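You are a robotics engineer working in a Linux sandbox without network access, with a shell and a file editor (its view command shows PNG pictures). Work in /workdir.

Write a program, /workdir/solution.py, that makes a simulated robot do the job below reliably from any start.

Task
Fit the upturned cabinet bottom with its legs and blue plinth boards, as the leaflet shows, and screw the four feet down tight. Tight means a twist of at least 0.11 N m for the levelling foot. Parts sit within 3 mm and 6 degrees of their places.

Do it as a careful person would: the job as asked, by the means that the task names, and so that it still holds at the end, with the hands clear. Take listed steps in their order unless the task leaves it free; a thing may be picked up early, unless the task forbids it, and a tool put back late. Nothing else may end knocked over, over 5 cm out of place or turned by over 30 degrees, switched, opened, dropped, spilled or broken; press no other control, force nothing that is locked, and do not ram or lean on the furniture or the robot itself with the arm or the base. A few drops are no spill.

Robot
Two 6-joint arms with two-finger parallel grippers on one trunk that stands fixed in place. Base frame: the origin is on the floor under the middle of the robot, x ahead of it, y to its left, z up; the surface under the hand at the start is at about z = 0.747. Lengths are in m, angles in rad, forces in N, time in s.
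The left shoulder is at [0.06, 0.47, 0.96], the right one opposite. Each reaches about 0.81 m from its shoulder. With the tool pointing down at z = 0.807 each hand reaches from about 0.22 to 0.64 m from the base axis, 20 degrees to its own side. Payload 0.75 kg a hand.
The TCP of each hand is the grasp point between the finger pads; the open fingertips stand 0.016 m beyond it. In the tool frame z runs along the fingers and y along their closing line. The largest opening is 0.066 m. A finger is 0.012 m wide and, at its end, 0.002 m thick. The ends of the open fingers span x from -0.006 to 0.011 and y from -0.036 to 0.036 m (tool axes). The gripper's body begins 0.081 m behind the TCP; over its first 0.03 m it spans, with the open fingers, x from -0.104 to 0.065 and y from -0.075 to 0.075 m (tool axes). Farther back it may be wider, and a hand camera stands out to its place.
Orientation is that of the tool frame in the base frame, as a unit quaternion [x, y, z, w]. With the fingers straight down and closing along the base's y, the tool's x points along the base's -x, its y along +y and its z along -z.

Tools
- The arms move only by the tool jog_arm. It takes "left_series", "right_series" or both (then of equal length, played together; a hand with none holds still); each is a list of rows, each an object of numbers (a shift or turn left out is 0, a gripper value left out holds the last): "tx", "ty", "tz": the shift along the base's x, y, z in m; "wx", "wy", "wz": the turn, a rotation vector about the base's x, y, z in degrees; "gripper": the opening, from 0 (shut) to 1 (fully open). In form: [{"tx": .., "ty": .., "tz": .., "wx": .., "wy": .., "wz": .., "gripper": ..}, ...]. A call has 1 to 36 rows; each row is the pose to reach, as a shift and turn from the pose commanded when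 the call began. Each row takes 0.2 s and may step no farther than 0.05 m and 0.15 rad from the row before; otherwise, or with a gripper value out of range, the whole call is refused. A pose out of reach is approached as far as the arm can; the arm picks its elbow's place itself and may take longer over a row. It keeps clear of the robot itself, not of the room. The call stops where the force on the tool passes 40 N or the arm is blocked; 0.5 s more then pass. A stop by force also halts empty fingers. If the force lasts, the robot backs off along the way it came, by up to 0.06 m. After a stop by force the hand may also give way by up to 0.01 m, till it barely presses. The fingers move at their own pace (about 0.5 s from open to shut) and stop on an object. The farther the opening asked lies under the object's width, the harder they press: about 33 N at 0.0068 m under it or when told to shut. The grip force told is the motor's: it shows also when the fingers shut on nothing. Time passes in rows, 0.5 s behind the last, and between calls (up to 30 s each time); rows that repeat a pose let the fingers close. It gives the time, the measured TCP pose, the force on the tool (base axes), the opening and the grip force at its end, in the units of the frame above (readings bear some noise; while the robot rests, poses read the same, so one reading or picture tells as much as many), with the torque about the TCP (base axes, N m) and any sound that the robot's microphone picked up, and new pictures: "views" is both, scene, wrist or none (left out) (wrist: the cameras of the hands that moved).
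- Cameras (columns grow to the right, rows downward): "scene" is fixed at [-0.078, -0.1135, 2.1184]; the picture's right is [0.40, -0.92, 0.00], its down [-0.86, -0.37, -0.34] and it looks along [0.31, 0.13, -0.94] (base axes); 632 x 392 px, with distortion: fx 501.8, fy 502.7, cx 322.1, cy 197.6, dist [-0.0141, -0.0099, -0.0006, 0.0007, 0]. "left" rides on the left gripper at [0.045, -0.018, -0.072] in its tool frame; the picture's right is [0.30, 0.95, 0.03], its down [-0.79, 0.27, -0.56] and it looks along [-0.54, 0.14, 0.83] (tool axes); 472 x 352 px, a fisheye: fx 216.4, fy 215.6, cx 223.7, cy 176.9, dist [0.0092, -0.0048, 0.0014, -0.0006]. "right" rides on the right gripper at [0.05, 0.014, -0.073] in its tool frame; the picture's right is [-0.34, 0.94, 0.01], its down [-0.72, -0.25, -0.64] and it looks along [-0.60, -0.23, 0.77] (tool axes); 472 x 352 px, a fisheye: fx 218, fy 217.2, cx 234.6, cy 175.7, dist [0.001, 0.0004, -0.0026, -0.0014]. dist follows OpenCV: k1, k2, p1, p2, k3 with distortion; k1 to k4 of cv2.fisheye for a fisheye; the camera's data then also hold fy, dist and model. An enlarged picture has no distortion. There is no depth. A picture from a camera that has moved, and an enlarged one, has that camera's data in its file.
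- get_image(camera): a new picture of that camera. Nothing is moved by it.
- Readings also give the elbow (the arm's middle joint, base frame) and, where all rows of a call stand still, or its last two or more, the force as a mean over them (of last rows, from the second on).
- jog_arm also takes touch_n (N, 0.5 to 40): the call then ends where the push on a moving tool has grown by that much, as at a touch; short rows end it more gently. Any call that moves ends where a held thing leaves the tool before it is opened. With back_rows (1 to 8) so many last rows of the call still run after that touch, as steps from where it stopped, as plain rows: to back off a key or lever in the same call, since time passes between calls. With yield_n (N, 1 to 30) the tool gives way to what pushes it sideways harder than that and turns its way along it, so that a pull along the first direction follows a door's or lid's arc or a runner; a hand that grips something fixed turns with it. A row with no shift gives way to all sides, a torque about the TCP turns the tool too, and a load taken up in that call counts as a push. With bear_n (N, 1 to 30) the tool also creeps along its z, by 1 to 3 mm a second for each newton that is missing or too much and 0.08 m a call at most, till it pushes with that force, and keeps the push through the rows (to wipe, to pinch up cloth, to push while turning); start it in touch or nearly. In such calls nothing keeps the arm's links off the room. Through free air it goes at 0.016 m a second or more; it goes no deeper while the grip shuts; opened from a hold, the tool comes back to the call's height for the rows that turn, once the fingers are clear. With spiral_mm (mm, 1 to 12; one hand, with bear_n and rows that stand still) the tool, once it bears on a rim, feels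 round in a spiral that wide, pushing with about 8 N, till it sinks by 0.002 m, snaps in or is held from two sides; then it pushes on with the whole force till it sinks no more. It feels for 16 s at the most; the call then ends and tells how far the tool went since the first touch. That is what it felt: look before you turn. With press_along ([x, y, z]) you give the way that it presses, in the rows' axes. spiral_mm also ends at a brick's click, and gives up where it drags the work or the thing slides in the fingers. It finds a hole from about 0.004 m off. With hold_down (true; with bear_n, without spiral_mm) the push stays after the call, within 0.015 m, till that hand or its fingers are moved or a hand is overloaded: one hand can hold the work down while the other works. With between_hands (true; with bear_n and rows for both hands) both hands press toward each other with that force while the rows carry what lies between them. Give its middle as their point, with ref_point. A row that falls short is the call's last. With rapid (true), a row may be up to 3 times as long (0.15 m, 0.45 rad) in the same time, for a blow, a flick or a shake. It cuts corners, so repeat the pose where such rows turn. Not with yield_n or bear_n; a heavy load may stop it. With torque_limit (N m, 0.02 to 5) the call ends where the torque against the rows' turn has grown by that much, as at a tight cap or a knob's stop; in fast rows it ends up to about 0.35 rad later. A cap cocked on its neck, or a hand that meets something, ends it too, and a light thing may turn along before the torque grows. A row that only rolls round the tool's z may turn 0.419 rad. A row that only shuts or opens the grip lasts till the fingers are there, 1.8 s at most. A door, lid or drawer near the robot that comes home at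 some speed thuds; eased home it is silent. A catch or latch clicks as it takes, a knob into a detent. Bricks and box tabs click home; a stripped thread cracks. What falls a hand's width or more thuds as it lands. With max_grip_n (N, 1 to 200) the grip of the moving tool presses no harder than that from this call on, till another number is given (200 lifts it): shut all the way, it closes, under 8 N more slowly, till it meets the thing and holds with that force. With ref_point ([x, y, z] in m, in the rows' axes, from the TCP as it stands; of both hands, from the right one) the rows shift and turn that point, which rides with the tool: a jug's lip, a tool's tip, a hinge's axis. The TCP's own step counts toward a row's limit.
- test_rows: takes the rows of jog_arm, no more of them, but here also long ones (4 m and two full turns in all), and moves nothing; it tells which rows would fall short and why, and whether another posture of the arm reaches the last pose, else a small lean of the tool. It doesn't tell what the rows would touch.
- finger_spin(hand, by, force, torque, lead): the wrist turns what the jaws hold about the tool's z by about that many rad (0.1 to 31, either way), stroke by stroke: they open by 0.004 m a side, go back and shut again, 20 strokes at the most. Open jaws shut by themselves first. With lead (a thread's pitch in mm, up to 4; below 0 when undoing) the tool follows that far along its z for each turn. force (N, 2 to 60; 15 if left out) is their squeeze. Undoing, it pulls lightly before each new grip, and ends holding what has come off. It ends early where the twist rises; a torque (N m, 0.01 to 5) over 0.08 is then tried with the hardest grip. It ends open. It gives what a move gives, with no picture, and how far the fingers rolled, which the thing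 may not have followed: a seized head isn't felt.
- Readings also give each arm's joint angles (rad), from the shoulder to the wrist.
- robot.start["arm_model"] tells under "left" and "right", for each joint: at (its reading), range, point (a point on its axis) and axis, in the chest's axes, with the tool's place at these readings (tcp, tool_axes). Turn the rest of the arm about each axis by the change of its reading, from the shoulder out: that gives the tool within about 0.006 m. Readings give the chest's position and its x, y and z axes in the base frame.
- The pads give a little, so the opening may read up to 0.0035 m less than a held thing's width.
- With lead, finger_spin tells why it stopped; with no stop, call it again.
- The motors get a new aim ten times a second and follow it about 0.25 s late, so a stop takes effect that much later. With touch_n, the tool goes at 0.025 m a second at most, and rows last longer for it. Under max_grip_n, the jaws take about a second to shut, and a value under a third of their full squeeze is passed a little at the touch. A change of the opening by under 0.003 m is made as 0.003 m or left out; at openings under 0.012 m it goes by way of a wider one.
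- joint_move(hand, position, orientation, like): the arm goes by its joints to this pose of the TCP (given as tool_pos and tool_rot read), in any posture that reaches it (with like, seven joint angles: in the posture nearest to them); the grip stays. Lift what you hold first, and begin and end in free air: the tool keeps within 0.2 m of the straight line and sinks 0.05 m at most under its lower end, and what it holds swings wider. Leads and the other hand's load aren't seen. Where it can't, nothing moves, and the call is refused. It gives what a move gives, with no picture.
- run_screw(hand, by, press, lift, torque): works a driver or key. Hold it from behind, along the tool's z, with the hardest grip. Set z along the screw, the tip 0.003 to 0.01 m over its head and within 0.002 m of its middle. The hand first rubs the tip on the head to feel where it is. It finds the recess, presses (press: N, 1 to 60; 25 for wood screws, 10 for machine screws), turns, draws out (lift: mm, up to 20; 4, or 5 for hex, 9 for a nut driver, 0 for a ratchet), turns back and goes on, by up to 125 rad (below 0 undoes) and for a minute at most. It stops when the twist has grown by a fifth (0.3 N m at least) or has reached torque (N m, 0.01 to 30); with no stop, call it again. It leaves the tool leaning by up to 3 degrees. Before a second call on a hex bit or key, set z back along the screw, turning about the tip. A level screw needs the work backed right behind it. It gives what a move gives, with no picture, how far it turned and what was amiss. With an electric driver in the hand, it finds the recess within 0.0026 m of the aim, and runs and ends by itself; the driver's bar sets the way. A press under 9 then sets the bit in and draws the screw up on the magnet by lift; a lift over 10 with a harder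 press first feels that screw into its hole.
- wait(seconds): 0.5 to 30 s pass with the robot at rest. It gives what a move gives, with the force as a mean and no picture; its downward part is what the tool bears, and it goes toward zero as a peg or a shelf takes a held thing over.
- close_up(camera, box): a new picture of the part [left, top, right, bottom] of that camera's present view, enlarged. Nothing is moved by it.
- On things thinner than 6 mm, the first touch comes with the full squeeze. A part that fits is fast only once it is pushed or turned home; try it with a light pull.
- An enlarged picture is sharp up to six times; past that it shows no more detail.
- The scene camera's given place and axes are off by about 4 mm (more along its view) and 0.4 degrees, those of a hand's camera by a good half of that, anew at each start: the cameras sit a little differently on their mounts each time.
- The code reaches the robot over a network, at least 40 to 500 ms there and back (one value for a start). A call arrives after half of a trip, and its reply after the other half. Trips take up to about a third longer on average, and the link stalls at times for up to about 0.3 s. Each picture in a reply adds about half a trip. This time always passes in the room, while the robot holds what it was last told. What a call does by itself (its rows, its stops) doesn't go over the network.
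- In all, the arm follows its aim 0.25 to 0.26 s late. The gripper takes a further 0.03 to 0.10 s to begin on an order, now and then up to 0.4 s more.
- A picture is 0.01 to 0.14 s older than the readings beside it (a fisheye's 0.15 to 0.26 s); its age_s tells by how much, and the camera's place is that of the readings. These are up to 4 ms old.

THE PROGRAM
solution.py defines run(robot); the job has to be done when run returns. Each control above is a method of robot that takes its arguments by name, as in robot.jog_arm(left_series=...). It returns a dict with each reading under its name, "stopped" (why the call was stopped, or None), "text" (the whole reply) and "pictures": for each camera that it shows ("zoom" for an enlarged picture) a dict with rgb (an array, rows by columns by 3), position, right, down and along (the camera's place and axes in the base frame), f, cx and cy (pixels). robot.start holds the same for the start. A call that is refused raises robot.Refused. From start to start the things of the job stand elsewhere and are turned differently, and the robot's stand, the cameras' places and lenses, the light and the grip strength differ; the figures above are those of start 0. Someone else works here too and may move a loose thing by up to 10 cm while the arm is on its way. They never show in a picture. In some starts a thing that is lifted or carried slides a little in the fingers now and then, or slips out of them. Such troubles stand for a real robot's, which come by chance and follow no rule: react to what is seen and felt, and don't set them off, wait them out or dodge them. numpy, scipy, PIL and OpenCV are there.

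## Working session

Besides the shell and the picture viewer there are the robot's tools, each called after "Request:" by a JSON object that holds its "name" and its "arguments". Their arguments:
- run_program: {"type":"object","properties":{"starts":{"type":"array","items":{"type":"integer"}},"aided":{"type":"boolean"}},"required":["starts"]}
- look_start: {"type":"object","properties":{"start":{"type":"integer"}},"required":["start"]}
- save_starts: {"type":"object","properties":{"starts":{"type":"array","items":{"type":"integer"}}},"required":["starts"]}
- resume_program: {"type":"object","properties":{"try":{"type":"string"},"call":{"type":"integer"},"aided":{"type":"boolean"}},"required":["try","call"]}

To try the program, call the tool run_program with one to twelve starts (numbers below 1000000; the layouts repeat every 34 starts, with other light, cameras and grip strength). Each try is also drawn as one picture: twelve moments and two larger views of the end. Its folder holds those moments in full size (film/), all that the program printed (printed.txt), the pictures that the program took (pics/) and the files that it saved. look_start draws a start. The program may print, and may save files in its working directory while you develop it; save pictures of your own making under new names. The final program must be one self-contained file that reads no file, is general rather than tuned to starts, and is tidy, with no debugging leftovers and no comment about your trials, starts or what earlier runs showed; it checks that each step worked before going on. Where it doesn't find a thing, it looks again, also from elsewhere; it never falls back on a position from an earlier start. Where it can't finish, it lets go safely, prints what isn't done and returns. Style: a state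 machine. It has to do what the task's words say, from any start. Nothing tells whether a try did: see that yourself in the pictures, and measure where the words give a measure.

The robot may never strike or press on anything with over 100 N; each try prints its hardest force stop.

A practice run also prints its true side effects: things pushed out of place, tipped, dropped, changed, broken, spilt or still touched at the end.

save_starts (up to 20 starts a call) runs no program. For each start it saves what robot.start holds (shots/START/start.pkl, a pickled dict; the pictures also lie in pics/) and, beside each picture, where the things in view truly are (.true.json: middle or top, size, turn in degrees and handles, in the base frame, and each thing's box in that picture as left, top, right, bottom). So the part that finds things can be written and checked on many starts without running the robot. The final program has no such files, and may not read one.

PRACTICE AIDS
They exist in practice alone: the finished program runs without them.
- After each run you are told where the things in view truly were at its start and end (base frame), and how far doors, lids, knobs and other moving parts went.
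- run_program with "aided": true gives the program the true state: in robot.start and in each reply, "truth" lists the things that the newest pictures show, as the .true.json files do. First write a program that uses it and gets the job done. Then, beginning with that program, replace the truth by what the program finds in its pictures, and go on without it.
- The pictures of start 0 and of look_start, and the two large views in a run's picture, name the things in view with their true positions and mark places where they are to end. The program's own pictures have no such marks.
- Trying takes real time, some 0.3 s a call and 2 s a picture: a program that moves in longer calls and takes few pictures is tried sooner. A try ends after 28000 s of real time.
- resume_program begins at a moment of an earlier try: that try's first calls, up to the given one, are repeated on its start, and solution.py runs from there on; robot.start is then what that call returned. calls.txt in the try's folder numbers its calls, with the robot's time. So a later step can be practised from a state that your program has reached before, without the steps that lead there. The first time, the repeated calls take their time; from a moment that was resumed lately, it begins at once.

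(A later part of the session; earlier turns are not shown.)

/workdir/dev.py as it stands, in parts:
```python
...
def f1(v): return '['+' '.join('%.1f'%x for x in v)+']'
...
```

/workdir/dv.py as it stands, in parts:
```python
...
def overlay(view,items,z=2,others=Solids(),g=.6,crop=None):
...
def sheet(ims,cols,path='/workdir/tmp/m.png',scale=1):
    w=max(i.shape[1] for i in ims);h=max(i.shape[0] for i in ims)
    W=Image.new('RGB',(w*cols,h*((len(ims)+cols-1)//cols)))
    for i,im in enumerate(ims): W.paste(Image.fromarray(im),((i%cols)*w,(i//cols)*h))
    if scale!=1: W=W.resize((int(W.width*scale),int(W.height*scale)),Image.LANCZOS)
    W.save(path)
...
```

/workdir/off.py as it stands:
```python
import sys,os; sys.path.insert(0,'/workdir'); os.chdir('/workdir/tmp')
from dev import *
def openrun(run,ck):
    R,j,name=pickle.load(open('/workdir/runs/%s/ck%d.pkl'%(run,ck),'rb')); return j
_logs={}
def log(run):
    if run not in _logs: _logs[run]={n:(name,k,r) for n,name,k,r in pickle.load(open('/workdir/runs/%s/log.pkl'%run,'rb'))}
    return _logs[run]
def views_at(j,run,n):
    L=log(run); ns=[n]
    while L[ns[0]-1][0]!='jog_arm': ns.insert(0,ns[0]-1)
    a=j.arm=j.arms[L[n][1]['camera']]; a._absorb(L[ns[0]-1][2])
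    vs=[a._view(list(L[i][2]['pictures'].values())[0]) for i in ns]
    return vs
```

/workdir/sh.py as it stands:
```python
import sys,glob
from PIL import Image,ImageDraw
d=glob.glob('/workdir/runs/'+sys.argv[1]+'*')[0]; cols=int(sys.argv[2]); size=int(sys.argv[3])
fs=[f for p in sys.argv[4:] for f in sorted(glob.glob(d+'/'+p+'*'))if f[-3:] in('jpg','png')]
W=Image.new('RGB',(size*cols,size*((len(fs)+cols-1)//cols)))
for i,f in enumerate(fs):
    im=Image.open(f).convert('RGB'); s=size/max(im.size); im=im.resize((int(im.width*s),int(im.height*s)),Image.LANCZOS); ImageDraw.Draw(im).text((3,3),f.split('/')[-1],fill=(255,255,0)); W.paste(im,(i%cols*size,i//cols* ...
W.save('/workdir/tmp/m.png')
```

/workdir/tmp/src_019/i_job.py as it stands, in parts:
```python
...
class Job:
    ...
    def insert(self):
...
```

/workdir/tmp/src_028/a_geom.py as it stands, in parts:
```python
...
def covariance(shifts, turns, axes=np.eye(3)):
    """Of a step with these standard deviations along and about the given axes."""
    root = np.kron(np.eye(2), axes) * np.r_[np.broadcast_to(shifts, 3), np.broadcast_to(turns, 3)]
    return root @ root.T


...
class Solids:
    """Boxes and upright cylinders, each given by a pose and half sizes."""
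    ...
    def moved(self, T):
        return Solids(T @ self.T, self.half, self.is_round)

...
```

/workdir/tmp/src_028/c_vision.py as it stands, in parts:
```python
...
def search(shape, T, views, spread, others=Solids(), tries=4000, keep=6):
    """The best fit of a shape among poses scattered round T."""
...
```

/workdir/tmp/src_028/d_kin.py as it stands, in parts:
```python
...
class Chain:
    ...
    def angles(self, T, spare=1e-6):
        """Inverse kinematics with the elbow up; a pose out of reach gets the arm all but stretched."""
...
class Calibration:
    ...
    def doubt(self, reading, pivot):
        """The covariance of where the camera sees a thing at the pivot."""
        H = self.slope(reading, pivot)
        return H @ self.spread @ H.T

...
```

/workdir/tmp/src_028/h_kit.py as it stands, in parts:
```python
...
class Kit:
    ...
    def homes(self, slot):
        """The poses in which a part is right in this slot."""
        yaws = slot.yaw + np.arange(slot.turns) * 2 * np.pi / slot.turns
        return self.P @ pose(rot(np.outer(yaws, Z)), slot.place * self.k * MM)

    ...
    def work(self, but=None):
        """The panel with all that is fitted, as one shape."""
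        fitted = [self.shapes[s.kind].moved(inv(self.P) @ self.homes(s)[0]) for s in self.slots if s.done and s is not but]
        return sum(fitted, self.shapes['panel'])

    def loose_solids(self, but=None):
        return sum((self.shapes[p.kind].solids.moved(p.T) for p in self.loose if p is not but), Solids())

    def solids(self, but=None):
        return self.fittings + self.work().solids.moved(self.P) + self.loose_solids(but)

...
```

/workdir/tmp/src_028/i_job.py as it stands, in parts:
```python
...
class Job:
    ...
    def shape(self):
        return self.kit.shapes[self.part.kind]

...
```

```bash
cd /workdir && ls runs/028_start7 | grep -E '^s(65[0-9]|67[0-4])'; python sh.py 028_start7 2 700 's655_*work' 's671_*work' 's674_*work'; for s in 3 4 5 7; do echo start $s; grep -E 'see work' runs/028_start$s/trace.txt | awk '{printf "%s%s ", $3,$NF}' | cut -c1-900; echo; done
```

```text
s655_182_work.jpg
s655_183_foot.jpg
s658_184_foot.jpg
s671_187_foot.jpg
s671_188_work.jpg
s671_189_work.jpg
s674_190_foot.jpg
s674_191_work.jpg
start 3
0.85#2 0.88#4 0.79#75 0.82#78 0.82#99 0.75#110 0.80#113 0.76#128 0.65#139 0.63#142 0.74#162 0.64#174 0.71#177 0.77#197 0.66#208 0.73#211 0.75#232 0.65#250 0.67#274 0.69#277 0.71#295 0.79#302 0.84#304 0.64#306 0.57#316 0.62#319 0.63#338 0.68#352 0.71#355 0.72#373 0.70#384 0.73#387 0.73#408 0.49#421 0.51#421 0.69#443 0.68#446 0.64#468 0.69#473 0.80#487 0.70#506 0.69#509 0.64#536 0.63#550 0.60#553 0.63#562 0.54#644 0.51#660 0.51#663 0.49#674 0.53#674 0.47#684 0.47#684 0.46#693 0.46#693 0.47#703 0.47#703 0.47#714 0.50#714 0.48#724 0.48#724 0.56#922 0.50#939 0.63#957 0.52#959 0.60#961 0.48#977 0.50#977 0.54#980 0.56#1054 0.56#1068 0.49#1081 0.49#1081 0.49#1084 0.52#1084 0.51#1094 0.56#1104 0.58#1256 

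start 4
0.92#2 0.90#4 0.80#66 0.79#69 0.79#88 0.69#102 0.68#105 0.68#121 0.82#136 0.85#139 0.80#157 0.71#173 0.71#176 0.72#195 0.80#210 0.77#213 0.75#237 0.76#248 0.77#270 0.75#273 0.71#289 0.73#303 0.73#306 0.70#325 0.80#338 0.77#341 0.77#359 0.72#361 0.67#363 0.63#365 0.71#369 0.70#371 0.60#373 0.74#386 0.75#389 0.72#407 0.74#420 0.70#441 0.70#444 0.60#466 0.68#479 0.67#482 0.66#511 0.65#525 0.69#536 0.68#555 0.65#557 0.79#559 0.98#569 0.64#589 0.64#592 0.64#601 0.63#662 0.61#675 0.60#678 0.52#860 0.65#872 0.55#896 0.56#899 0.51#958 0.42#972 0.44#972 0.46#975 0.47#975 0.50#984 0.50#984 0.54#994 0.60#1116 

start 5
0.96#2 0.86#4 0.92#78 0.91#81 0.94#102 0.77#115 0.79#118 0.76#133 0.77#143 0.80#146 0.81#164 0.77#176 0.75#179 0.77#198 0.77#210 0.76#213 0.73#231 0.99#245 0.71#270 0.74#273 0.74#292 0.75#307 0.71#310 0.65#335 0.79#350 0.79#353 0.81#372 0.78#384 0.80#387 0.73#407 0.75#420 0.71#441 0.70#444 0.66#468 0.69#481 0.67#484 0.60#509 0.66#524 0.66#527 0.62#603 0.61#616 0.49#643 0.50#643 0.48#646 0.49#646 0.56#778 0.60#792 0.81#809 0.57#811 0.68#813 0.59#823 0.53#846 0.56#849 0.62#925 0.64#927 0.73#929 0.62#932 0.62#936 0.54#938 0.56#940 0.58#957 0.59#960 0.60#969 0.61#1046 

start 7
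0.94#2 0.91#4 0.74#64 0.65#67 0.71#82 0.64#92 0.50#95 0.62#95 0.70#110 0.64#122 0.66#125 0.67#146 0.68#162 0.78#165 0.75#181 0.56#194 0.74#197 0.62#215 0.66#230 0.66#233 0.64#247 0.61#262 0.62#265 0.68#286 0.72#302 0.74#305 0.71#322 0.70#324 0.61#326 0.60#328 0.68#332 0.66#334 0.61#336 0.67#340 0.65#342 0.62#344 0.70#348 0.68#350 0.64#352 0.63#366 0.72#369 0.66#385 0.65#400 0.60#421 0.69#424 0.60#449 0.66#462 0.69#465 0.69#487 0.63#503 0.52#517 0.55#520 0.54#579 0.54#593 0.56#596 0.52#655 0.41#671 0.52#671 0.50#674 0.50#682 0.50#690 0.50#699 0.50#699 0.51#707 0.50#716 0.49#725 0.49#725 0.52#734 0.64#744 0.81#758 0.54#760 0.67#762 0.45#778 0.46#778 0.44#781 0.44#781 0.44#789 0.44#789 0.44#797 0.45#797 0.45#805 0.45#805 0.45#813 0.45#813 0.44#822 0.46#822 0.44#831 0.46#831 0.44#840 0.44#840 0.49#850 0.39#873 0.40#873 0.41#876 0.43#876 0.40#884 0.42#884 0.41#892 0.43#892 0.39#901 0.43#901 0
```

View /workdir/tmp/m.png

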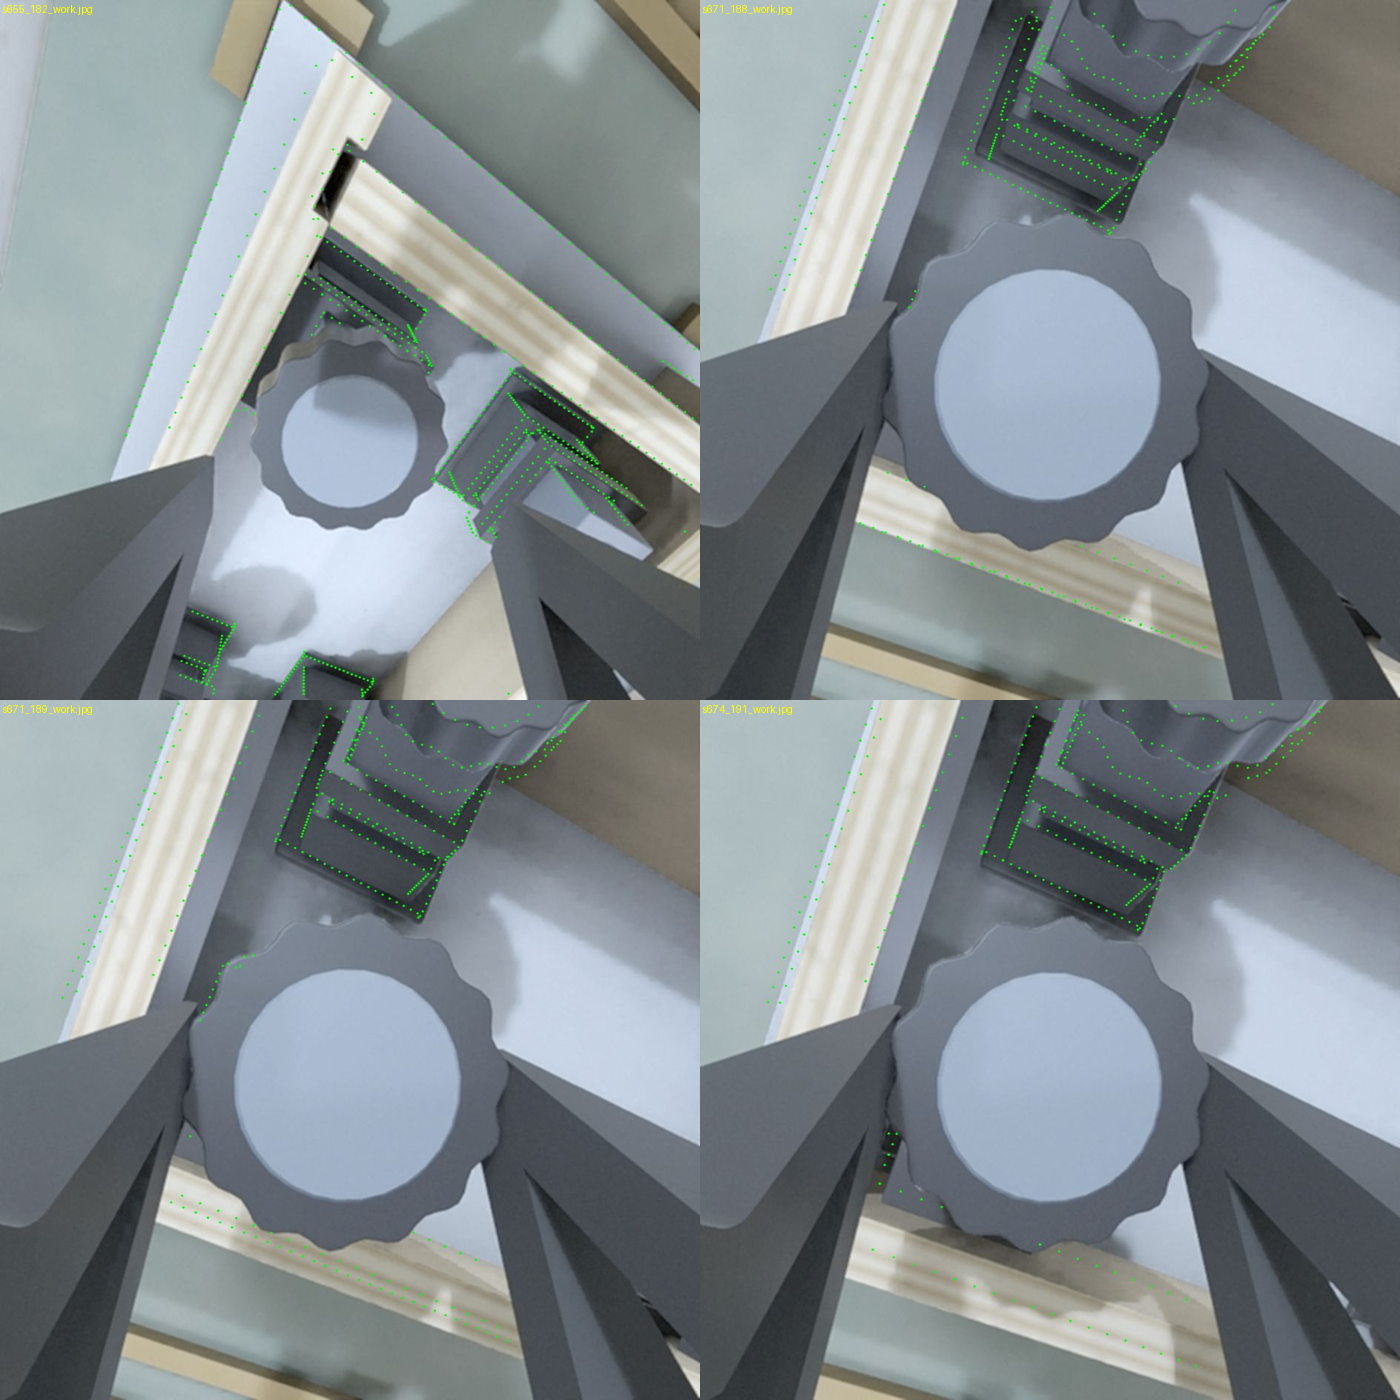

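```bash
cd /workdir && cat > tmp/r2.py <<'E'
import sys; sys.path.insert(0,'/workdir')
from off import *
run='028_start7'
j0=openrun(run,655); j=openrun(run,671); a=j.arms['left']; a.calibration=j0.arms['left'].calibration
a.calibration.moved(np.ones(6))
vs=views_at(j,run,671); kit=j.kit; work=kit.work(); oth=j.shape.solids.moved(a.carried)
print(a.calibration.state[:6]/DEG,a.calibration.state[6:12]*U,a.calibration.state[12:18]*U,np.sqrt(np.diag(a.calibration.doubt(a.reading,a.T[:3,3])))*U,a.chain.angles(a.reading),kit.k)
ims=[]
for sh,sp in ((work,covariance(3*MM,0.03)),(kit.shapes['panel'],covariance(3*MM,0.03))):
    fit=search(sh,kit.P,vs,sp,oth+(work.solids.moved(kit.P) if sh is not work else Solids()),tries=30000); print(fit.score,fit.count,gap(kit.P,fit.T,a.T[:3,3])*U)
    ims+=[overlay(vs[0],[(work,fit.T,(0,255,0))],z=2,others=oth)]
sheet(ims,2)
E
python tmp/r2.py
```

```text
[-0.63 -0.35 -0.2   0.91 -3.18 -2.94] [-2.37  1.34 -0.5   0.11 -0.1  -0.17] [ 0.37 -0.38  0.09 -0.01  0.11  0.04] [0.89 1.16 0.89 0.3  0.21 0.33] [-0.95  1.18  1.82  0.64  1.    1.38] 0.9418252204616366
0.5244592097907773 1579 [ 5.93  3.06 -0.02 -0.07  0.91 -2.04]
0.9377162023073152 60 [-0.92  0.61  0.28 -0.14  0.07 -0.62]
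```

View /workdir/tmp/m.png

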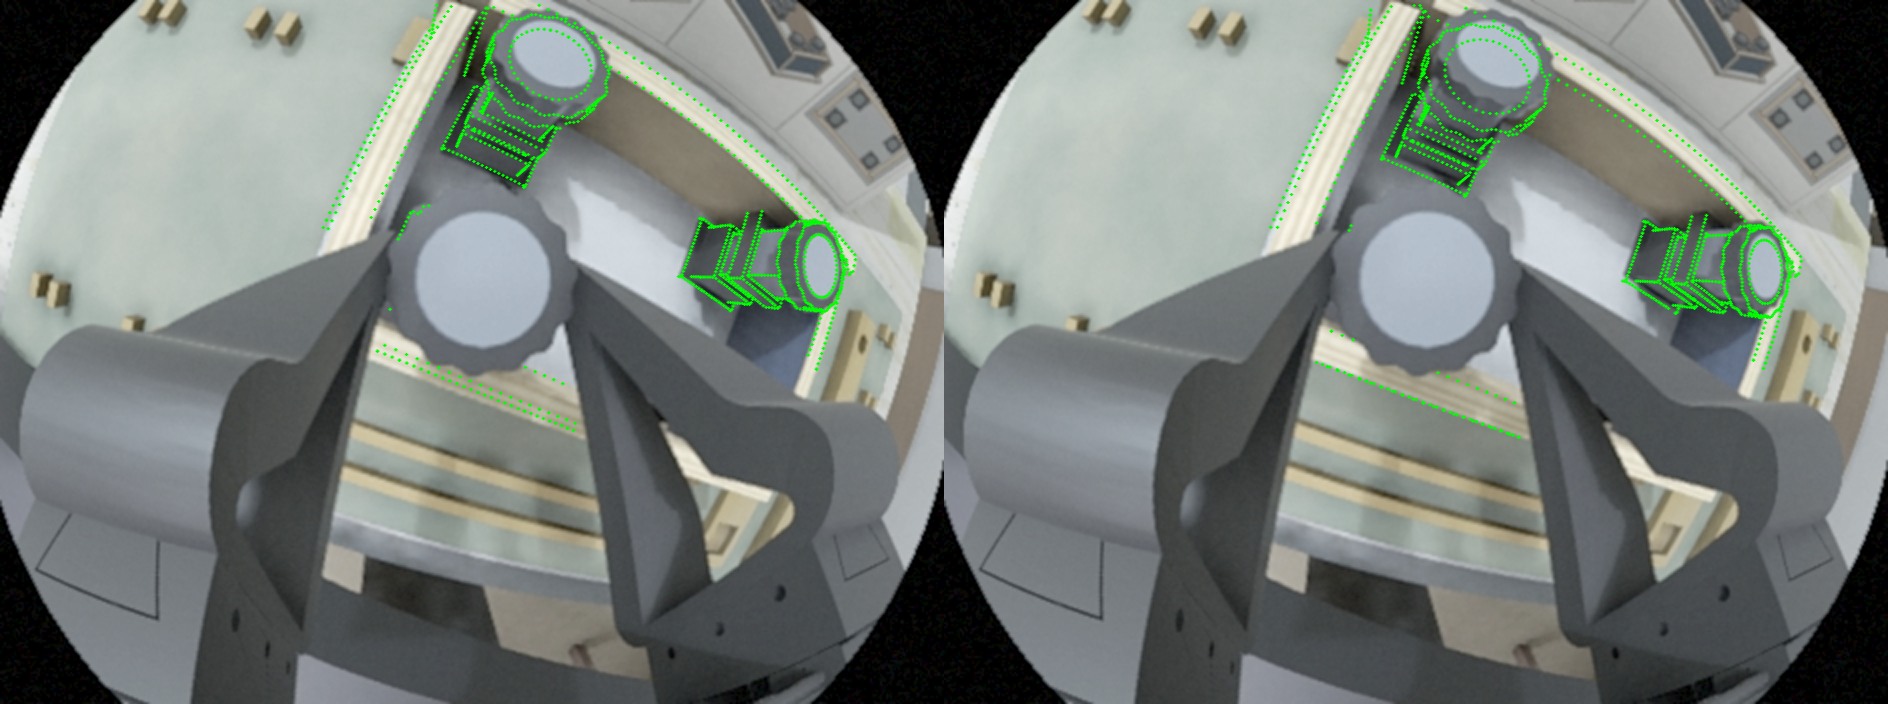

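```bash
cd /workdir && cat > sm.py <<'E'
import sys,glob,re
C=dict(APPROACH='a',GRASP='g',CARRY='c',ENTER='E',BACK_OUT='B',SEAT='S',SCREW='w',SET_DOWN='D',VERIFY='V',INSPECT='I',SURVEY='Y',STOW='T',SLIPPED='!',REVIEW='R',PLUMB='P',SHOVE='H',TIP='X')
for p in sys.argv[1:]:
  for d in sorted(glob.glob('/workdir/runs/%s*'%p)):
    out=[];cur=None
    for l in open(d+'/trace.txt'):
        w=l.split()
        if w[0]=='APPROACH':
            m=re.match(r'APPROACH #(\d+) t=\d+ real=\d+ (.*) (left|right) cost \S+ final (\w+) lean (\d+)/(\d+)',l)
            name=''.join(x[0] for x in m[2].split()[:-1])+m[2].split()[-1][0].upper()
            if name!=cur: cur=name; out.append(' %s#%s:'%(name,m[1]))
            out.append('l' if m[3]=='left' else 'r')
        elif w[0] in C: out.append(C[w[0]])
        elif 'force on the tool' in l: out.append('F')
        elif 'reach' in l: out.append('^')
        elif '!!' in l and 'torque' not in l: out.append('?')
    s=''.join(out)
    s=re.sub(r'((l|r)gw)\1+',lambda m:'(%sw%d)'%(m[2],len(m[0])//3),s).replace('gcESV','.')
    print(d.split('/')[-1],s)
E
python sm.py 028; for s in 7 5 3; do echo; sed -n '/far left foot/,/far right foot/p' runs/028_start$s/trace.txt | grep -E 'APPROACH|grip 0.0|wind|misfit|press' | cut -c1-150 | sed 's/t=.*cost//' | head -24; done
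```

```text
028_start3 Y flS#22:lgcEBESV frS#64:l. nlS#99:l. nrS#128:l. flL#162:l. frL#197:l. nlL#232:rgcDl. nrL#295:rIr. flB#338:l. nlB#373:l. lsB#408:rgcDl. rsB#473:rgcDl. flF#536:lgcEBEw(lw5)V frF#644:rgcEBEBEBEFBEBEBEFw(lw14)V nlF#922:rgcDlIlgcEw(lw5)VlgwV nrF#1068:rgcEBEBEw(lw11)V
028_start4 Y flS#21:ll. frS#53:r. nlS#88:l. nrS#121:r. flL#157:l. frL#195:r. nlL#237:rgcDl. nrL#289:r. flB#325:l.Y nlB#373:l. lsB#407:rgcDl. rsB#466:r.rgSV flF#525:rgcDlIrgcDlgcEBEw(lw4)V frF#662:rgcEwrg(rw2)lgw(rw3)(lw2)rgw(lw3)V nlF#860:rgcDlgcEw(lw4)V nrF#958:rgcEBEBEw(rw4)rg(rw4)V
028_start5 Y flS#22:lgcEBESV frS#66:l. nlS#102:ll. nrS#133:l. flL#164:l. frL#198:l. nlL#231:rgcDl. nrL#292:r. flB#335:l. nlB#372:l. lsB#407:rgcDl. rsB#468:r. flF#509:lgcEw(lw5)V frF#603:rgcDlgcEwlgwlg(lw9)V nlF#778:rgcDlIrgcDlgcEw(lw5)VY nrF#940:lgcEBEw(lw5)V
028_start7 Y flS#21:l. frS#51:l. nlS#82:l. nrS#110:r. flL#146:l. frL#181:l. nlL#215:l. nrL#247:r. flB#286:l.YY nlB#352:l. lsB#385:rgcDl. rsB#449:r.lgSV flF#503:lgcEw(lw4)V frF#579:lgcEw(lw4)V nlF#655:lgcEBEBEBEBEBEBEBEBETcDlIlgcEBEBEBEBEBEBEBEBETcDlgcEBEBEBEBEBEBEBEBETcDlgcEBEBEBEBEBEBEBEBETcDlgcEBEBEBEBEBEBEBEBETcDlgcEBEBEBEBEBEBEBEBETcDlIlIlIlIrg

APPROACH #503  2.2 final True lean 23/23 at [331.4 -112.9 769.3]
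    grip 0.0 -> 38.5 F [2.4 -10.6 5.7] [0.6 -0.4 -0.7 -0.1 -0.2 0.3]
    press 4 to 6.3 [-0.3 0.1 7.8 -0.0 -0.0 0.3] F [0.1 -1.0 9.0] load 4.8 #526
    wind 8 rows, turned before 0 left [-0.6 -0.6 0.8 0.3 -0.2 0.2] F [4.0 -3.8 0.6] M [0.07 0.08 0.06] w38.5 h 8.1
APPROACH #530  0.0 final True lean 0/0 at [430.3 237.3 845.0]
    grip 0.0 -> 37.4 F [2.3 -0.8 2.8] [1.2 0.8 0.2 0.1 -0.4 0.2]
    wind 41 rows, turned before 64 left [-0.3 1.1 0.1 0.1 0.1 0.1] F [5.7 -3.2 1.4] M [0.2  0.04 0.09] w37.4 h 5.7
APPROACH #542  0.0 final True lean 0/0 at [430.0 239.1 842.6]
    grip 0.0 -> 38.2 F [2.3 -0.9 3.2] [0.2 -0.3 0.6 -0.1 -0.1 0.4]
    wind 41 rows, turned before 392 left [-0.0 0.0 0.1 -0.1 -0.0 -0.1] F [4.0 -3.1 0.4] M [0.02 0.07 0.12] w37.8 h 2.7
APPROACH #554  0.0 final True lean 0/0 at [430.0 237.5 839.7]
    grip 0.0 -> 38.2 F [2.8 -3.0 3.5] [0.2 0.5 0.1 0.1 -0.2 0.1]
    wind 73 rows, turned before 720 left [2.6 -2.8 1.3 -0.5 0.1 112.0] F [-3.7 2.5 1.4] M [-0.14 -0.1   0.04] w38.2 h 1.4
APPROACH #566  0.0 final True lean 0/1 at [430.5 237.1 838.3]
    grip 0.0 -> 37.4 F [1.9 -0.3 3.9] [0.5 0.9 -1.2 0.2 -0.1 0.3]
    wind 83 rows, turned before 940 left [1.9 1.8 2.7 -0.3 0.2 -31.8] F [-1.6 0.5 2.4] M [-0.11 -0.15  0.08] w37.4 h 1.2
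    misfit [0.5 0.1 0.2 0.1 0.1 2.9] True
APPROACH #579  2.6 final True lean 23/23 at [391.4 -100.2 772.6]

APPROACH #509  3.2 final True lean 30/30 at [345.9 -146.4 787.1]
    grip 0.0 -> 39.2 F [5.1 -7.5 5.7] [1.2 -1.3 1.2 -0.4 -0.1 0.1]
    press 4 to 6.7 [0.7 -0.8 9.8 0.1 0.1 0.4] F [3.4 -1.1 10.2] load 5.0 #534
    wind 2 rows, turned before 0 left [1.6 0.5 0.7 0.0 -0.1 0.6] F [-11.6 5.9 2.6] M [-0.03 -0.02  0.12] w39.2 h 10.4
APPROACH #538  0.0 final True lean 0/0 at [484.7 203.4 862.4]
    grip 0.0 -> 40.0 F [-3.1 2.0 2.7] [0.3 0.1 0.1 -0.2 -0.3 0.1]
    wind 41 rows, turned before 15 left [0.4 0.1 0.2 -0.0 0.5 0.3] F [7.3 -4.3 2.2] M [0.07 0.12 0.09] w40.0 h 8.7
APPROACH #549  0.0 final True lean 0/1 at [483.0 203.5 861.0]
    grip 0.0 -> 40.0 F [5.6 -2.9 7.0] [0.5 0.3 -1.0 -0.1 0.1 0.2]
    wind 41 rows, turned before 343 left [-0.3 0.1 0.0 0.1 -0.1 0.3] F [7.4 -4.9 3.5] M [0.12 0.01 0.06] w40.0 h 6.3
APPROACH #561  0.0 final True lean 0/0 at [482.3 203.8 858.5]
    grip 0.0 -> 39.6 F [-4.2 1.6 1.2] [-0.3 -0.1 -0.5 0.1 0.4 0.3]
    wind 67 rows, turned before 671 left [-0.4 -0.5 0.3 -0.0 0.0 -0.1] F [4.6 -3.3 0.2] M [-0.07 -0.11  0.12] w39.6 h 4.0
APPROACH #574  0.0 final True lean 0/0 at [482.2 203.3 856.9]
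    grip 0.0 -> 39.6 F [-3.1 2.2 1.5] [-1.4 0.8 -0.3 -0.1 0.3 0.5]
    wind 83 rows, turned before 1003 left [2.3 -4.3 0.4 0.1 -0.0 73.7] F [0.5 -0.4 0.7] M [-0.07  0.07 -0.07] w39.2 h 1.2
APPROACH #588  0.0 final True lean 0/0 at [483.5 203.2 853.5]
    grip 0.0 -> 40.0 F [0.6 -1.7 3.1] [-0.8 0.4 0.6 -0.3 0.1 0.5]
    wind 83 rows, turned before 1261 left [0.8 1.8 2.7 -0.2 0.2 -31.7] F [1.0 0.0 2.6] M [-0.1   0.06  0.08] w40.0 h 1.5
    misfit [0.5 0.2 1.0 0.2 0.1 -3.2] True
APPROACH #603  5.0 final False lean 0/0 at [409.4 -140.7 786.7]

APPROACH #536  3.4 final True lean 23/23 at [353.6 -133.2 776.3]
    grip 0.0 -> 38.0 F [-1.8 3.5 2.3] [0.1 -0.0 1.3 0.0 0.1 0.4]
    press 4 to 6.3 [1.3 -0.8 13.5 -0.0 -0.0 0.3] F [-3.9 2.0 6.1] load 4.6 #557
    press 4 to 6.3 [0.2 -0.0 9.9 0.0 -0.1 -0.1] F [-0.2 -0.3 8.3] load 5.2 #568
    wind 9 rows, turned before 0 left [0.3 -0.2 1.1 -0.3 -0.3 -0.1] F [-12.5 4.6 3.5] M [0.01 0.01 0.14] w38.0 h 10.4
APPROACH #572  0.0 final True lean 0/0 at [554.2 172.7 851.5]
    grip 0.0 -> 38.6 F [8.6 -5.3 6.1] [-0.2 0.0 0.4 -0.4 -0.2 -0.2]
    wind 41 rows, turned before 72 left [-0.0 0.7 0.9 -0.2 0.4 0.5] F [0.5 -1.0 0.5] M [0.11 0.11 0.08] w38.6 h 8.9
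APPROACH #586  0.0 final True lean 0/0 at [553.7 173.0 850.1]
    grip 0.0 -> 38.6 F [6.2 -3.3 6.3] [0.5 1.0 0.8 0.0 0.2 0.1]
    wind 41 rows, turned before 400 left [-0.7 0.3 0.2 0.3 -0.0 0.0] F [9.9 -7.1 4.4] M [0.07 0.09 0.1 ] w38.6 h 5.9
APPROACH #599  0.0 final True lean 0/0 at [553.4 172.9 846.9]
    grip 0.0 -> 38.9 F [8.8 -5.1 7.5] [0.0 -0.0 -3.1 0.1 0.2 -0.0]
    wind 74 rows, turned before 728 left [-0.7 0.6 3.8 -0.1 0.5 0.3] F [-11.6 7.0 0.2] M [-0.03 -0.09  0.14] w38.9 h 6.6
APPROACH #615  0.0 final True lean 0/1 at [553.1 172.7 850.3]
    grip 0.0 -> 38.9 F [-11.7 5.7 1.9] [-0.7 0.3 1.7 0.0 0.1 -0.3]
    wind 83 rows, turned before 1059 left [4.3 -2.7 1.3 -0.2 0.3 133.7] F [-9.6 5.8 -2.5] M [-0.11 -0.21  0.15] w38.9 h 1.6
APPROACH #628  0.0 final True lean 0/0 at [554.1 171.9 842.7]
    grip 0.0 -> 38.0 F [-10.5 6.7 1.3] [0.5 -0.7 1.3 -0.2 -0.1 -0.1]
    wind 83 rows, turned before 1258 left [0.6 0.5 2.5 -0.0 0.1 -33.6] F [-5.8 4.4 0.2] M [-0.11 -0.13 -0.04] w38.2 h 1.2
    misfit [0.6 0.1 1.4 0.2 -0.1 -3.9] True
APPROACH #644  6.0 final True lean 37/38 at [470.6 -272.5 761.5]
```

```bash
cd /workdir && cat >> off.py <<'E'
import re
def cks(run): return sorted(int(re.findall(r'ck(\d+)',f)[0]) for f in glob.glob('/workdir/runs/%s/ck*.pkl'%run))
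def at_call(run,n):
    j=openrun(run,max(c for c in cks(run) if c<=n)); return j,views_at(j,run,n)
E
cat > tmp/r3.py <<'E'
import sys; sys.path.insert(0,'/workdir')
from off import *
run=sys.argv[1]; L=log(run); lo,hi=int(sys.argv[2]),int(sys.argv[3])
for n in range(lo,hi):
    if n+1 in L and L[n][0]=='get_image' and L[n+1][0]=='close_up':
        j,vs=at_call(run,n+1); kit=j.kit; a=j.arm; work=kit.work()
        oth=kit.loose_solids(j.part if a.held is not None else None)+(j.shape.solids.moved(a.carried) if a.held is not None else Solids())
        f=search(kit.shapes['panel'],kit.P,vs,covariance(1*MM,0.005),oth+work.solids.moved(kit.P),tries=2000); P=f.T
        line='%d panel %.2f %d %s'%(n,f.score,f.count,f1((gap(kit.P,P)*U)[[0,1,2,5]]))
        for s in kit.slots:
            if s.done and s.kind in ('foot','long'):
                H=P@inv(kit.P)@kit.homes(s)[0]; sp=covariance([2*MM,2*MM,0.5*MM],[0.02,0.02,0.2 if s.kind=='foot' else 0.01])
                g=search(kit.shapes[s.kind],H,vs,sp,oth+kit.work(s).solids.moved(P),tries=2000,keep=3)
                pts=[(0,0,0)] if s.kind=='foot' else [(0.07*np.cos(s.yaw),0,0.066),(-0.07*np.cos(s.yaw),0,0.066)]
                if g.count>40: line+=' | %s %.2f %s'%(''.join(w[0] for w in s.name.split()),g.score,' '.join(f1((P[:3,:3].T@(at(g.T,p)-at(H,p)))[:2]*1e3) for p in pts))
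        print(line,flush=True)
E
(python tmp/r3.py 028_start7 440 680 > tmp/o0.txt & python tmp/r3.py 028_start5 500 1100 > tmp/o1.txt; wait); cat tmp/o0.txt; echo; cat tmp/o1.txt
```

```text
Traceback (most recent call last):
  File "/workdir/tmp/r3.py", line 6, in <module>
    j,vs=at_call(run,n+1); kit=j.kit; a=j.arm; work=kit.work()
         ~~~~~~~^^^^^^^^^
  File "/workdir/off.py", line 18, in at_call
    j=openrun(run,max(c for c in cks(run) if c<=n)); return j,views_at(j,run,n)
                                 ~~~^^^^^
  File "/workdir/off.py", line 16, in cks
    def cks(run): return sorted(int(re.findall(r'ck(\d+)',f)[0]) for f in glob.glob('/workdir/runs/%s/ck*.pkl'%run))
                                                                          ^^^^
NameError: name 'glob' is not defined. Did you forget to import 'glob'?
Traceback (most recent call last):
  File "/workdir/tmp/r3.py", line 6, in <module>
    j,vs=at_call(run,n+1); kit=j.kit; a=j.arm; work=kit.work()
         ~~~~~~~^^^^^^^^^
  File "/workdir/off.py", line 18, in at_call
    j=openrun(run,max(c for c in cks(run) if c<=n)); return j,views_at(j,run,n)
                                 ~~~^^^^^
  File "/workdir/off.py", line 16, in cks
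    def cks(run): return sorted(int(re.findall(r'ck(\d+)',f)[0]) for f in glob.glob('/workdir/runs/%s/ck*.pkl'%run))
                                                                          ^^^^
NameError: name 'glob' is not defined. Did you forget to import 'glob'?
```

```bash
cd /workdir && sed -i 's/^import re$/import re,glob/' off.py; (python tmp/r3.py 028_start7 440 680 > tmp/o0.txt & python tmp/r3.py 028_start5 500 1100 > tmp/o1.txt; wait); cat tmp/o0.txt; echo; cat tmp/o1.txt
```

```text
448 panel 0.95 78 [0.0 -0.1 -0.0 -0.0] | flb 0.58 [-0.3 -1.7] [-0.3 -1.0] | nlb 0.72 [1.2 0.8] [1.2 0.3]
461 panel 0.90 30 [0.0 0.2 0.0 0.0] | flb 0.67 [-0.3 -0.3] [-0.3 0.6]
464 panel 0.94 28 [0.0 0.1 0.0 0.0] | flb 0.71 [0.1 -0.3] [0.2 0.5]
486 panel 0.80 30 [-0.1 0.4 -0.0 0.0] | flb 0.76 [-0.5 -0.1] [-0.5 -0.2] | nlb 0.71 [-0.4 0.8] [-0.4 1.0]
502 panel 0.94 55 [0.0 -0.0 0.0 -0.0] | flb 0.63 [0.4 -1.2] [0.4 -1.0] | nlb 0.76 [0.9 0.1] [0.9 0.2]
516 panel 0.89 32 [0.2 -0.8 -0.1 -0.0] | flb 0.85 [0.9 -0.1] [0.9 0.2] | nlb 0.55 [0.5 0.3] [0.5 0.1]
519 panel 0.88 34 [0.2 -0.9 -0.2 -0.0] | flb 0.87 [0.8 0.0] [0.8 0.4] | nlb 0.69 [0.6 2.0] [0.6 2.2]
578 panel 0.88 66 [0.0 -0.1 -0.0 -0.0] | flb 0.49 [-0.3 -0.2] [-0.3 0.1] | nlb 0.67 [0.8 1.4] [0.9 2.2] | flf 0.75 [0.1 -0.4]
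592 panel 0.77 60 [-0.0 0.0 -0.0 0.0] | flb 0.85 [-0.4 -0.6] [-0.4 0.2] | nlb 0.65 [0.1 0.1] [0.2 0.4]
595 panel 0.76 56 [0.0 -0.1 0.0 0.0] | flb 0.74 [-1.4 -1.0] [-1.4 -0.3] | nlb 0.71 [0.3 1.1] [0.3 0.4]
654 panel 0.96 147 [-0.1 -0.3 0.0 0.1] | flb 0.44 [-0.6 0.3] [-0.6 0.7] | nlb 0.64 [0.9 1.5] [0.9 2.7] | flf 0.13 [0.2 0.0] | frf 0.69 [0.0 -0.2]
670 panel 0.38 116 [0.2 -0.1 -0.1 -0.0] | flb 0.71 [-0.1 0.3] [-0.1 0.3] | nlb 0.45 [-0.1 5.2] [-0.1 4.8] | flf 0.35 [1.0 0.7] | frf 0.64 [0.1 -0.1]
673 panel 0.41 52 [0.0 -0.1 -0.0 0.0] | flb 0.63 [0.2 0.0] [0.2 -0.2] | nlb 0.65 [-1.6 6.4] [-1.6 4.8] | flf 0.41 [1.3 0.8] | frf 0.62 [-1.3 -1.0]

508 panel 0.00 0 [-0.0 0.0 0.0 0.0] | flb 0.74 [1.0 -0.4] [1.0 -0.9] | nlb 0.75 [0.6 0.5] [0.6 0.2]
523 panel 0.98 57 [0.2 0.0 0.0 0.0] | flb 0.79 [0.5 0.1] [0.5 0.0] | nlb 0.69 [0.1 1.5] [0.1 1.5]
526 panel 0.00 0 [-0.0 0.0 0.0 0.0] | flb 0.73 [0.7 -0.1] [0.7 -0.2] | nlb 0.71 [0.4 1.4] [0.4 1.3]
602 panel 0.77 80 [0.4 0.3 0.1 0.0] | flb 0.73 [-0.6 0.1] [-0.5 1.8] | nlb 0.69 [-0.0 0.8] [-0.0 0.9] | flf 0.73 [-0.1 -0.0]
615 panel 0.81 67 [0.0 0.1 0.1 -0.1] | flb 0.70 [0.1 0.2] [0.1 0.3] | nlb 0.74 [1.5 1.3] [1.5 2.1]
642 panel 0.00 0 [-0.0 0.0 0.0 0.0] | flb 0.65 [-0.5 -0.6] [-0.5 0.5] | nlb 0.75 [0.5 -0.1] [0.5 -0.3]
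645 panel 0.00 0 [-0.0 0.0 0.0 0.0] | flb 0.68 [-0.7 -0.4] [-0.7 0.8] | nlb 0.75 [0.7 0.4] [0.7 0.2]
777 panel 0.91 51 [0.0 -0.1 0.0 0.0] | flb 0.69 [-0.5 -0.6] [-0.5 1.1] | nlb 0.64 [0.4 0.9] [0.4 0.3] | flf 0.56 [0.7 -1.4] | frf 0.73 [-0.0 -0.2]
791 panel 0.77 71 [0.0 -0.6 -0.4 -0.0] | flb 0.54 [0.4 0.1] [0.4 0.1] | nlb 0.66 [2.1 1.5] [2.1 2.4] | frf 0.68 [0.2 0.3]
822 panel 0.96 92 [-0.2 0.4 0.2 -0.1] | flb 0.67 [-0.1 0.0] [-0.1 -0.0] | nlb 0.78 [1.6 1.2] [1.6 2.0] | flf 0.54 [0.0 -0.3] | frf 0.64 [0.5 -0.4]
845 panel 0.84 29 [0.2 -0.6 -0.0 0.0] | flb 0.69 [0.6 -1.6] [0.6 -1.1] | nlb 0.78 [0.8 0.5] [0.8 1.2] | flf 0.76 [0.3 -2.5]
848 panel 0.94 29 [0.1 -0.6 0.0 0.0] | flb 0.69 [0.5 -1.5] [0.5 -0.5] | nlb 0.74 [0.9 0.5] [0.9 1.4] | flf 0.79 [0.3 -2.6]
924 panel 0.00 0 [-0.0 0.0 0.0 0.0] | flb 0.76 [-0.1 -0.1] [-0.1 0.4] | nlb 0.75 [0.7 -0.4] [0.8 1.8] | flf 0.76 [0.2 -0.3] | nlf 0.72 [-0.1 -0.0]
956 panel 0.00 0 [-0.0 0.0 0.0 0.0] | flb 0.77 [-0.2 0.4] [-0.2 1.1] | nlb 0.70 [0.7 0.2] [0.7 2.4] | frf 0.65 [-0.2 0.3] | nlf 0.72 [0.0 -0.2]
959 panel 0.00 0 [-0.0 0.0 0.0 0.0] | flb 0.78 [0.0 0.6] [0.0 1.2] | nlb 0.73 [1.2 -0.2] [1.3 2.2] | frf 0.63 [-0.3 0.3]
968 panel 0.00 0 [-0.0 0.0 0.0 0.0] | flb 0.78 [-0.2 0.7] [-0.2 1.4] | nlb 0.75 [0.9 -0.5] [0.9 1.2] | frf 0.61 [-0.4 0.4]
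1045 panel 0.96 74 [0.1 -0.3 -0.0 0.2] | flb 0.75 [0.0 -0.4] [0.0 0.5] | nlb 0.83 [0.7 -2.8] [0.7 0.1] | frf 0.73 [0.3 0.5] | nlf 0.36 [0.4 0.4] | nrf 0.73 [0.1 0.3]
```

```bash
cd /workdir && sed -n '/APPROACH #644/,/APPROACH #760/p' runs/028_start3/trace.txt | grep -v 'see foot' | head -64 | cut -c1-140
```

```text
APPROACH #644 t=1174 real=1380 far right foot right cost 6.0 final True lean 37/38 at [470.6 -272.5 761.5]
GRASP #653 t=1210 real=1402 
    grip 0.0 -> 38.2 F [-4.9 -0.7 2.0] [0.5 0.8 0.9 -0.2 -0.0 0.4]
CARRY #655 t=1213 real=1405 
     see work 0.51 1512 [-0.8 -0.3 -2.1 -0.2 0.2 -0.3] #660
ENTER #660 t=1230 real=1422 
    hover 21.3 [-1.3 -0.2 18.2 0.2 0.4 0.1] F [-1.9 -3.1 2.3] #661
     see work 0.51 1484 [-0.5 0.2 1.4 0.1 -0.1 -0.1] #663
    opening [0.0 0.0 0.0 0.0 0.0 0.0]
    hover 17.8 [0.7 0.4 18.6 -0.2 0.1 0.0] F [0.7 -1.4 2.1] #664
    press 4 to 6.3 [0.5 0.2 11.6 -0.1 -0.1 0.1] F [2.2 3.9 6.4] load 4.5 #669
BACK_OUT #669 t=1240 real=1442 
ENTER #671 t=1242 real=1448 
    hover 21.3 [2.0 -1.7 32.5 -0.4 -0.8 -0.0] F [2.0 0.7 5.6] #672
     see work 0.49 1526 [0.1 -0.3 1.5 0.1 -0.1 -0.1] #674
     see work 0.53 1527 [1.2 -0.1 2.2 -0.0 -0.2 0.3] #674
    opening [0.0 0.0 0.0 0.0 0.0 0.0]
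    hover 17.8 [2.3 -2.1 30.0 -1.1 -0.7 0.2] F [-0.9 -1.9 13.4] #676
    press 4 to 6.3 [1.8 -2.3 30.5 -0.4 -0.6 0.4] F [-1.2 -3.2 15.2] load 4.9 #679
BACK_OUT #679 t=1254 real=1480 
ENTER #681 t=1256 real=1486 
    hover 21.3 [2.3 -1.7 30.6 -0.4 -0.9 0.0] F [0.6 -0.6 18.9] #682
     see work 0.47 1519 [-0.1 -0.3 -0.3 0.1 0.1 -0.2] #684
     see work 0.47 1519 [-0.4 -0.4 -0.3 0.1 -0.1 -0.3] #684
    opening [0.0 0.0 0.0 0.0 0.0 0.0]
    hover 17.8 [3.2 -2.7 30.9 -0.7 -0.9 0.1] F [0.0 -0.1 23.0] #685
    press 5 to 6.3 [2.3 -1.6 30.9 -0.4 -0.6 -0.0] F [-6.8 -10.3 24.0] load 5.0 #688
BACK_OUT #688 t=1265 real=1512 
ENTER #690 t=1267 real=1518 
    hover 21.3 [3.5 -2.4 30.4 -0.7 -1.1 -0.1] F [-7.4 -10.3 27.0] #691
     see work 0.46 1529 [-0.1 0.1 0.4 0.1 -0.0 -0.1] #693
     see work 0.46 1532 [-0.4 -0.2 0.4 0.1 -0.1 -0.2] #693
    opening [0.0 0.0 0.0 0.0 0.0 0.0]
    hover 17.8 [4.5 -4.0 30.6 -0.7 -1.1 0.3] F [-1.6 -3.0 32.4] #694
     !! #698 stopped in row 2 (right hand): the force on the tool passed its limit at 40 N (the readings are from after the stop); the comma
    press 6 to 6.3 [3.6 -1.4 30.4 -0.3 -0.5 0.4] F [6.1 7.5 1.6] load 0.0 #698
BACK_OUT #698 t=1277 real=1547 
ENTER #700 t=1279 real=1553 
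    hover 21.3 [2.8 -1.9 30.4 -0.8 -1.0 0.4] F [2.8 3.5 11.0] #701
     see work 0.47 1552 [0.4 0.6 0.2 0.1 -0.2 0.1] #703
     see work 0.47 1523 [0.8 0.6 0.0 0.1 -0.1 0.3] #703
    opening [0.0 0.0 0.0 0.0 0.0 0.0]
    hover 17.8 [4.4 -2.2 30.8 -1.0 -1.0 0.4] F [-4.2 -7.0 18.3] #705
    press 6 to 6.3 [2.2 -0.8 30.7 -0.3 -0.4 -0.1] F [-2.3 -4.2 20.9] load 6.5 #709
BACK_OUT #709 t=1291 real=1587 
ENTER #711 t=1293 real=1594 
    hover 21.3 [1.8 -2.7 30.7 -0.4 -0.8 -0.1] F [-2.0 -3.5 22.9] #712
     see work 0.47 1552 [0.3 -0.1 0.0 0.1 -0.0 -0.0] #714
     see work 0.50 1538 [4.0 0.6 0.8 -0.1 -0.1 1.4] #714
    opening [0.0 0.0 0.0 0.0 0.0 0.0]
    hover 17.8 [2.3 -3.4 30.6 -0.9 -1.1 0.1] F [-7.3 -10.5 28.2] #715
    press 6 to 6.3 [2.2 -2.8 30.7 -0.4 -0.4 0.2] F [-3.7 -5.7 29.7] load 6.8 #719
BACK_OUT #719 t=1303 real=1623 
ENTER #721 t=1306 real=1629 
    hover 21.3 [3.0 -3.3 29.7 -0.8 -0.9 -0.1] F [-10.0 -14.6 31.0] #722
     see work 0.48 1531 [0.2 -0.0 0.0 0.1 -0.0 -0.0] #724
     see work 0.48 1538 [0.2 -0.3 -0.1 0.2 -0.0 -0.0] #724
    opening [0.0 0.0 0.0 0.0 0.0 0.0]
     !! #725 stopped in row 6 (right hand): the force on the tool passed its limit at 40 N (the readings are from after the stop); the comma
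    hover 17.8 [4.6 -3.5 31.3 -1.1 -1.1 0.2] F [5.2 6.1 0.6] #725
    press 7 to 6.3 [0.8 0.6 10.6 0.1 -0.1 0.1] F [4.5 7.4 8.3] load 7.4 #736
SCREW #736 t=1322 real=1673 
    wind 2 rows, turned before 0 left [-1.3 -0.1 0.5 0.6 0.3 0.2] F [-5.1 -9.0 2.5] M [ 0.23 -0.14  0.1 ] w38.0 h 10.9
RELEASE #737 t=1323 real=1675 
```

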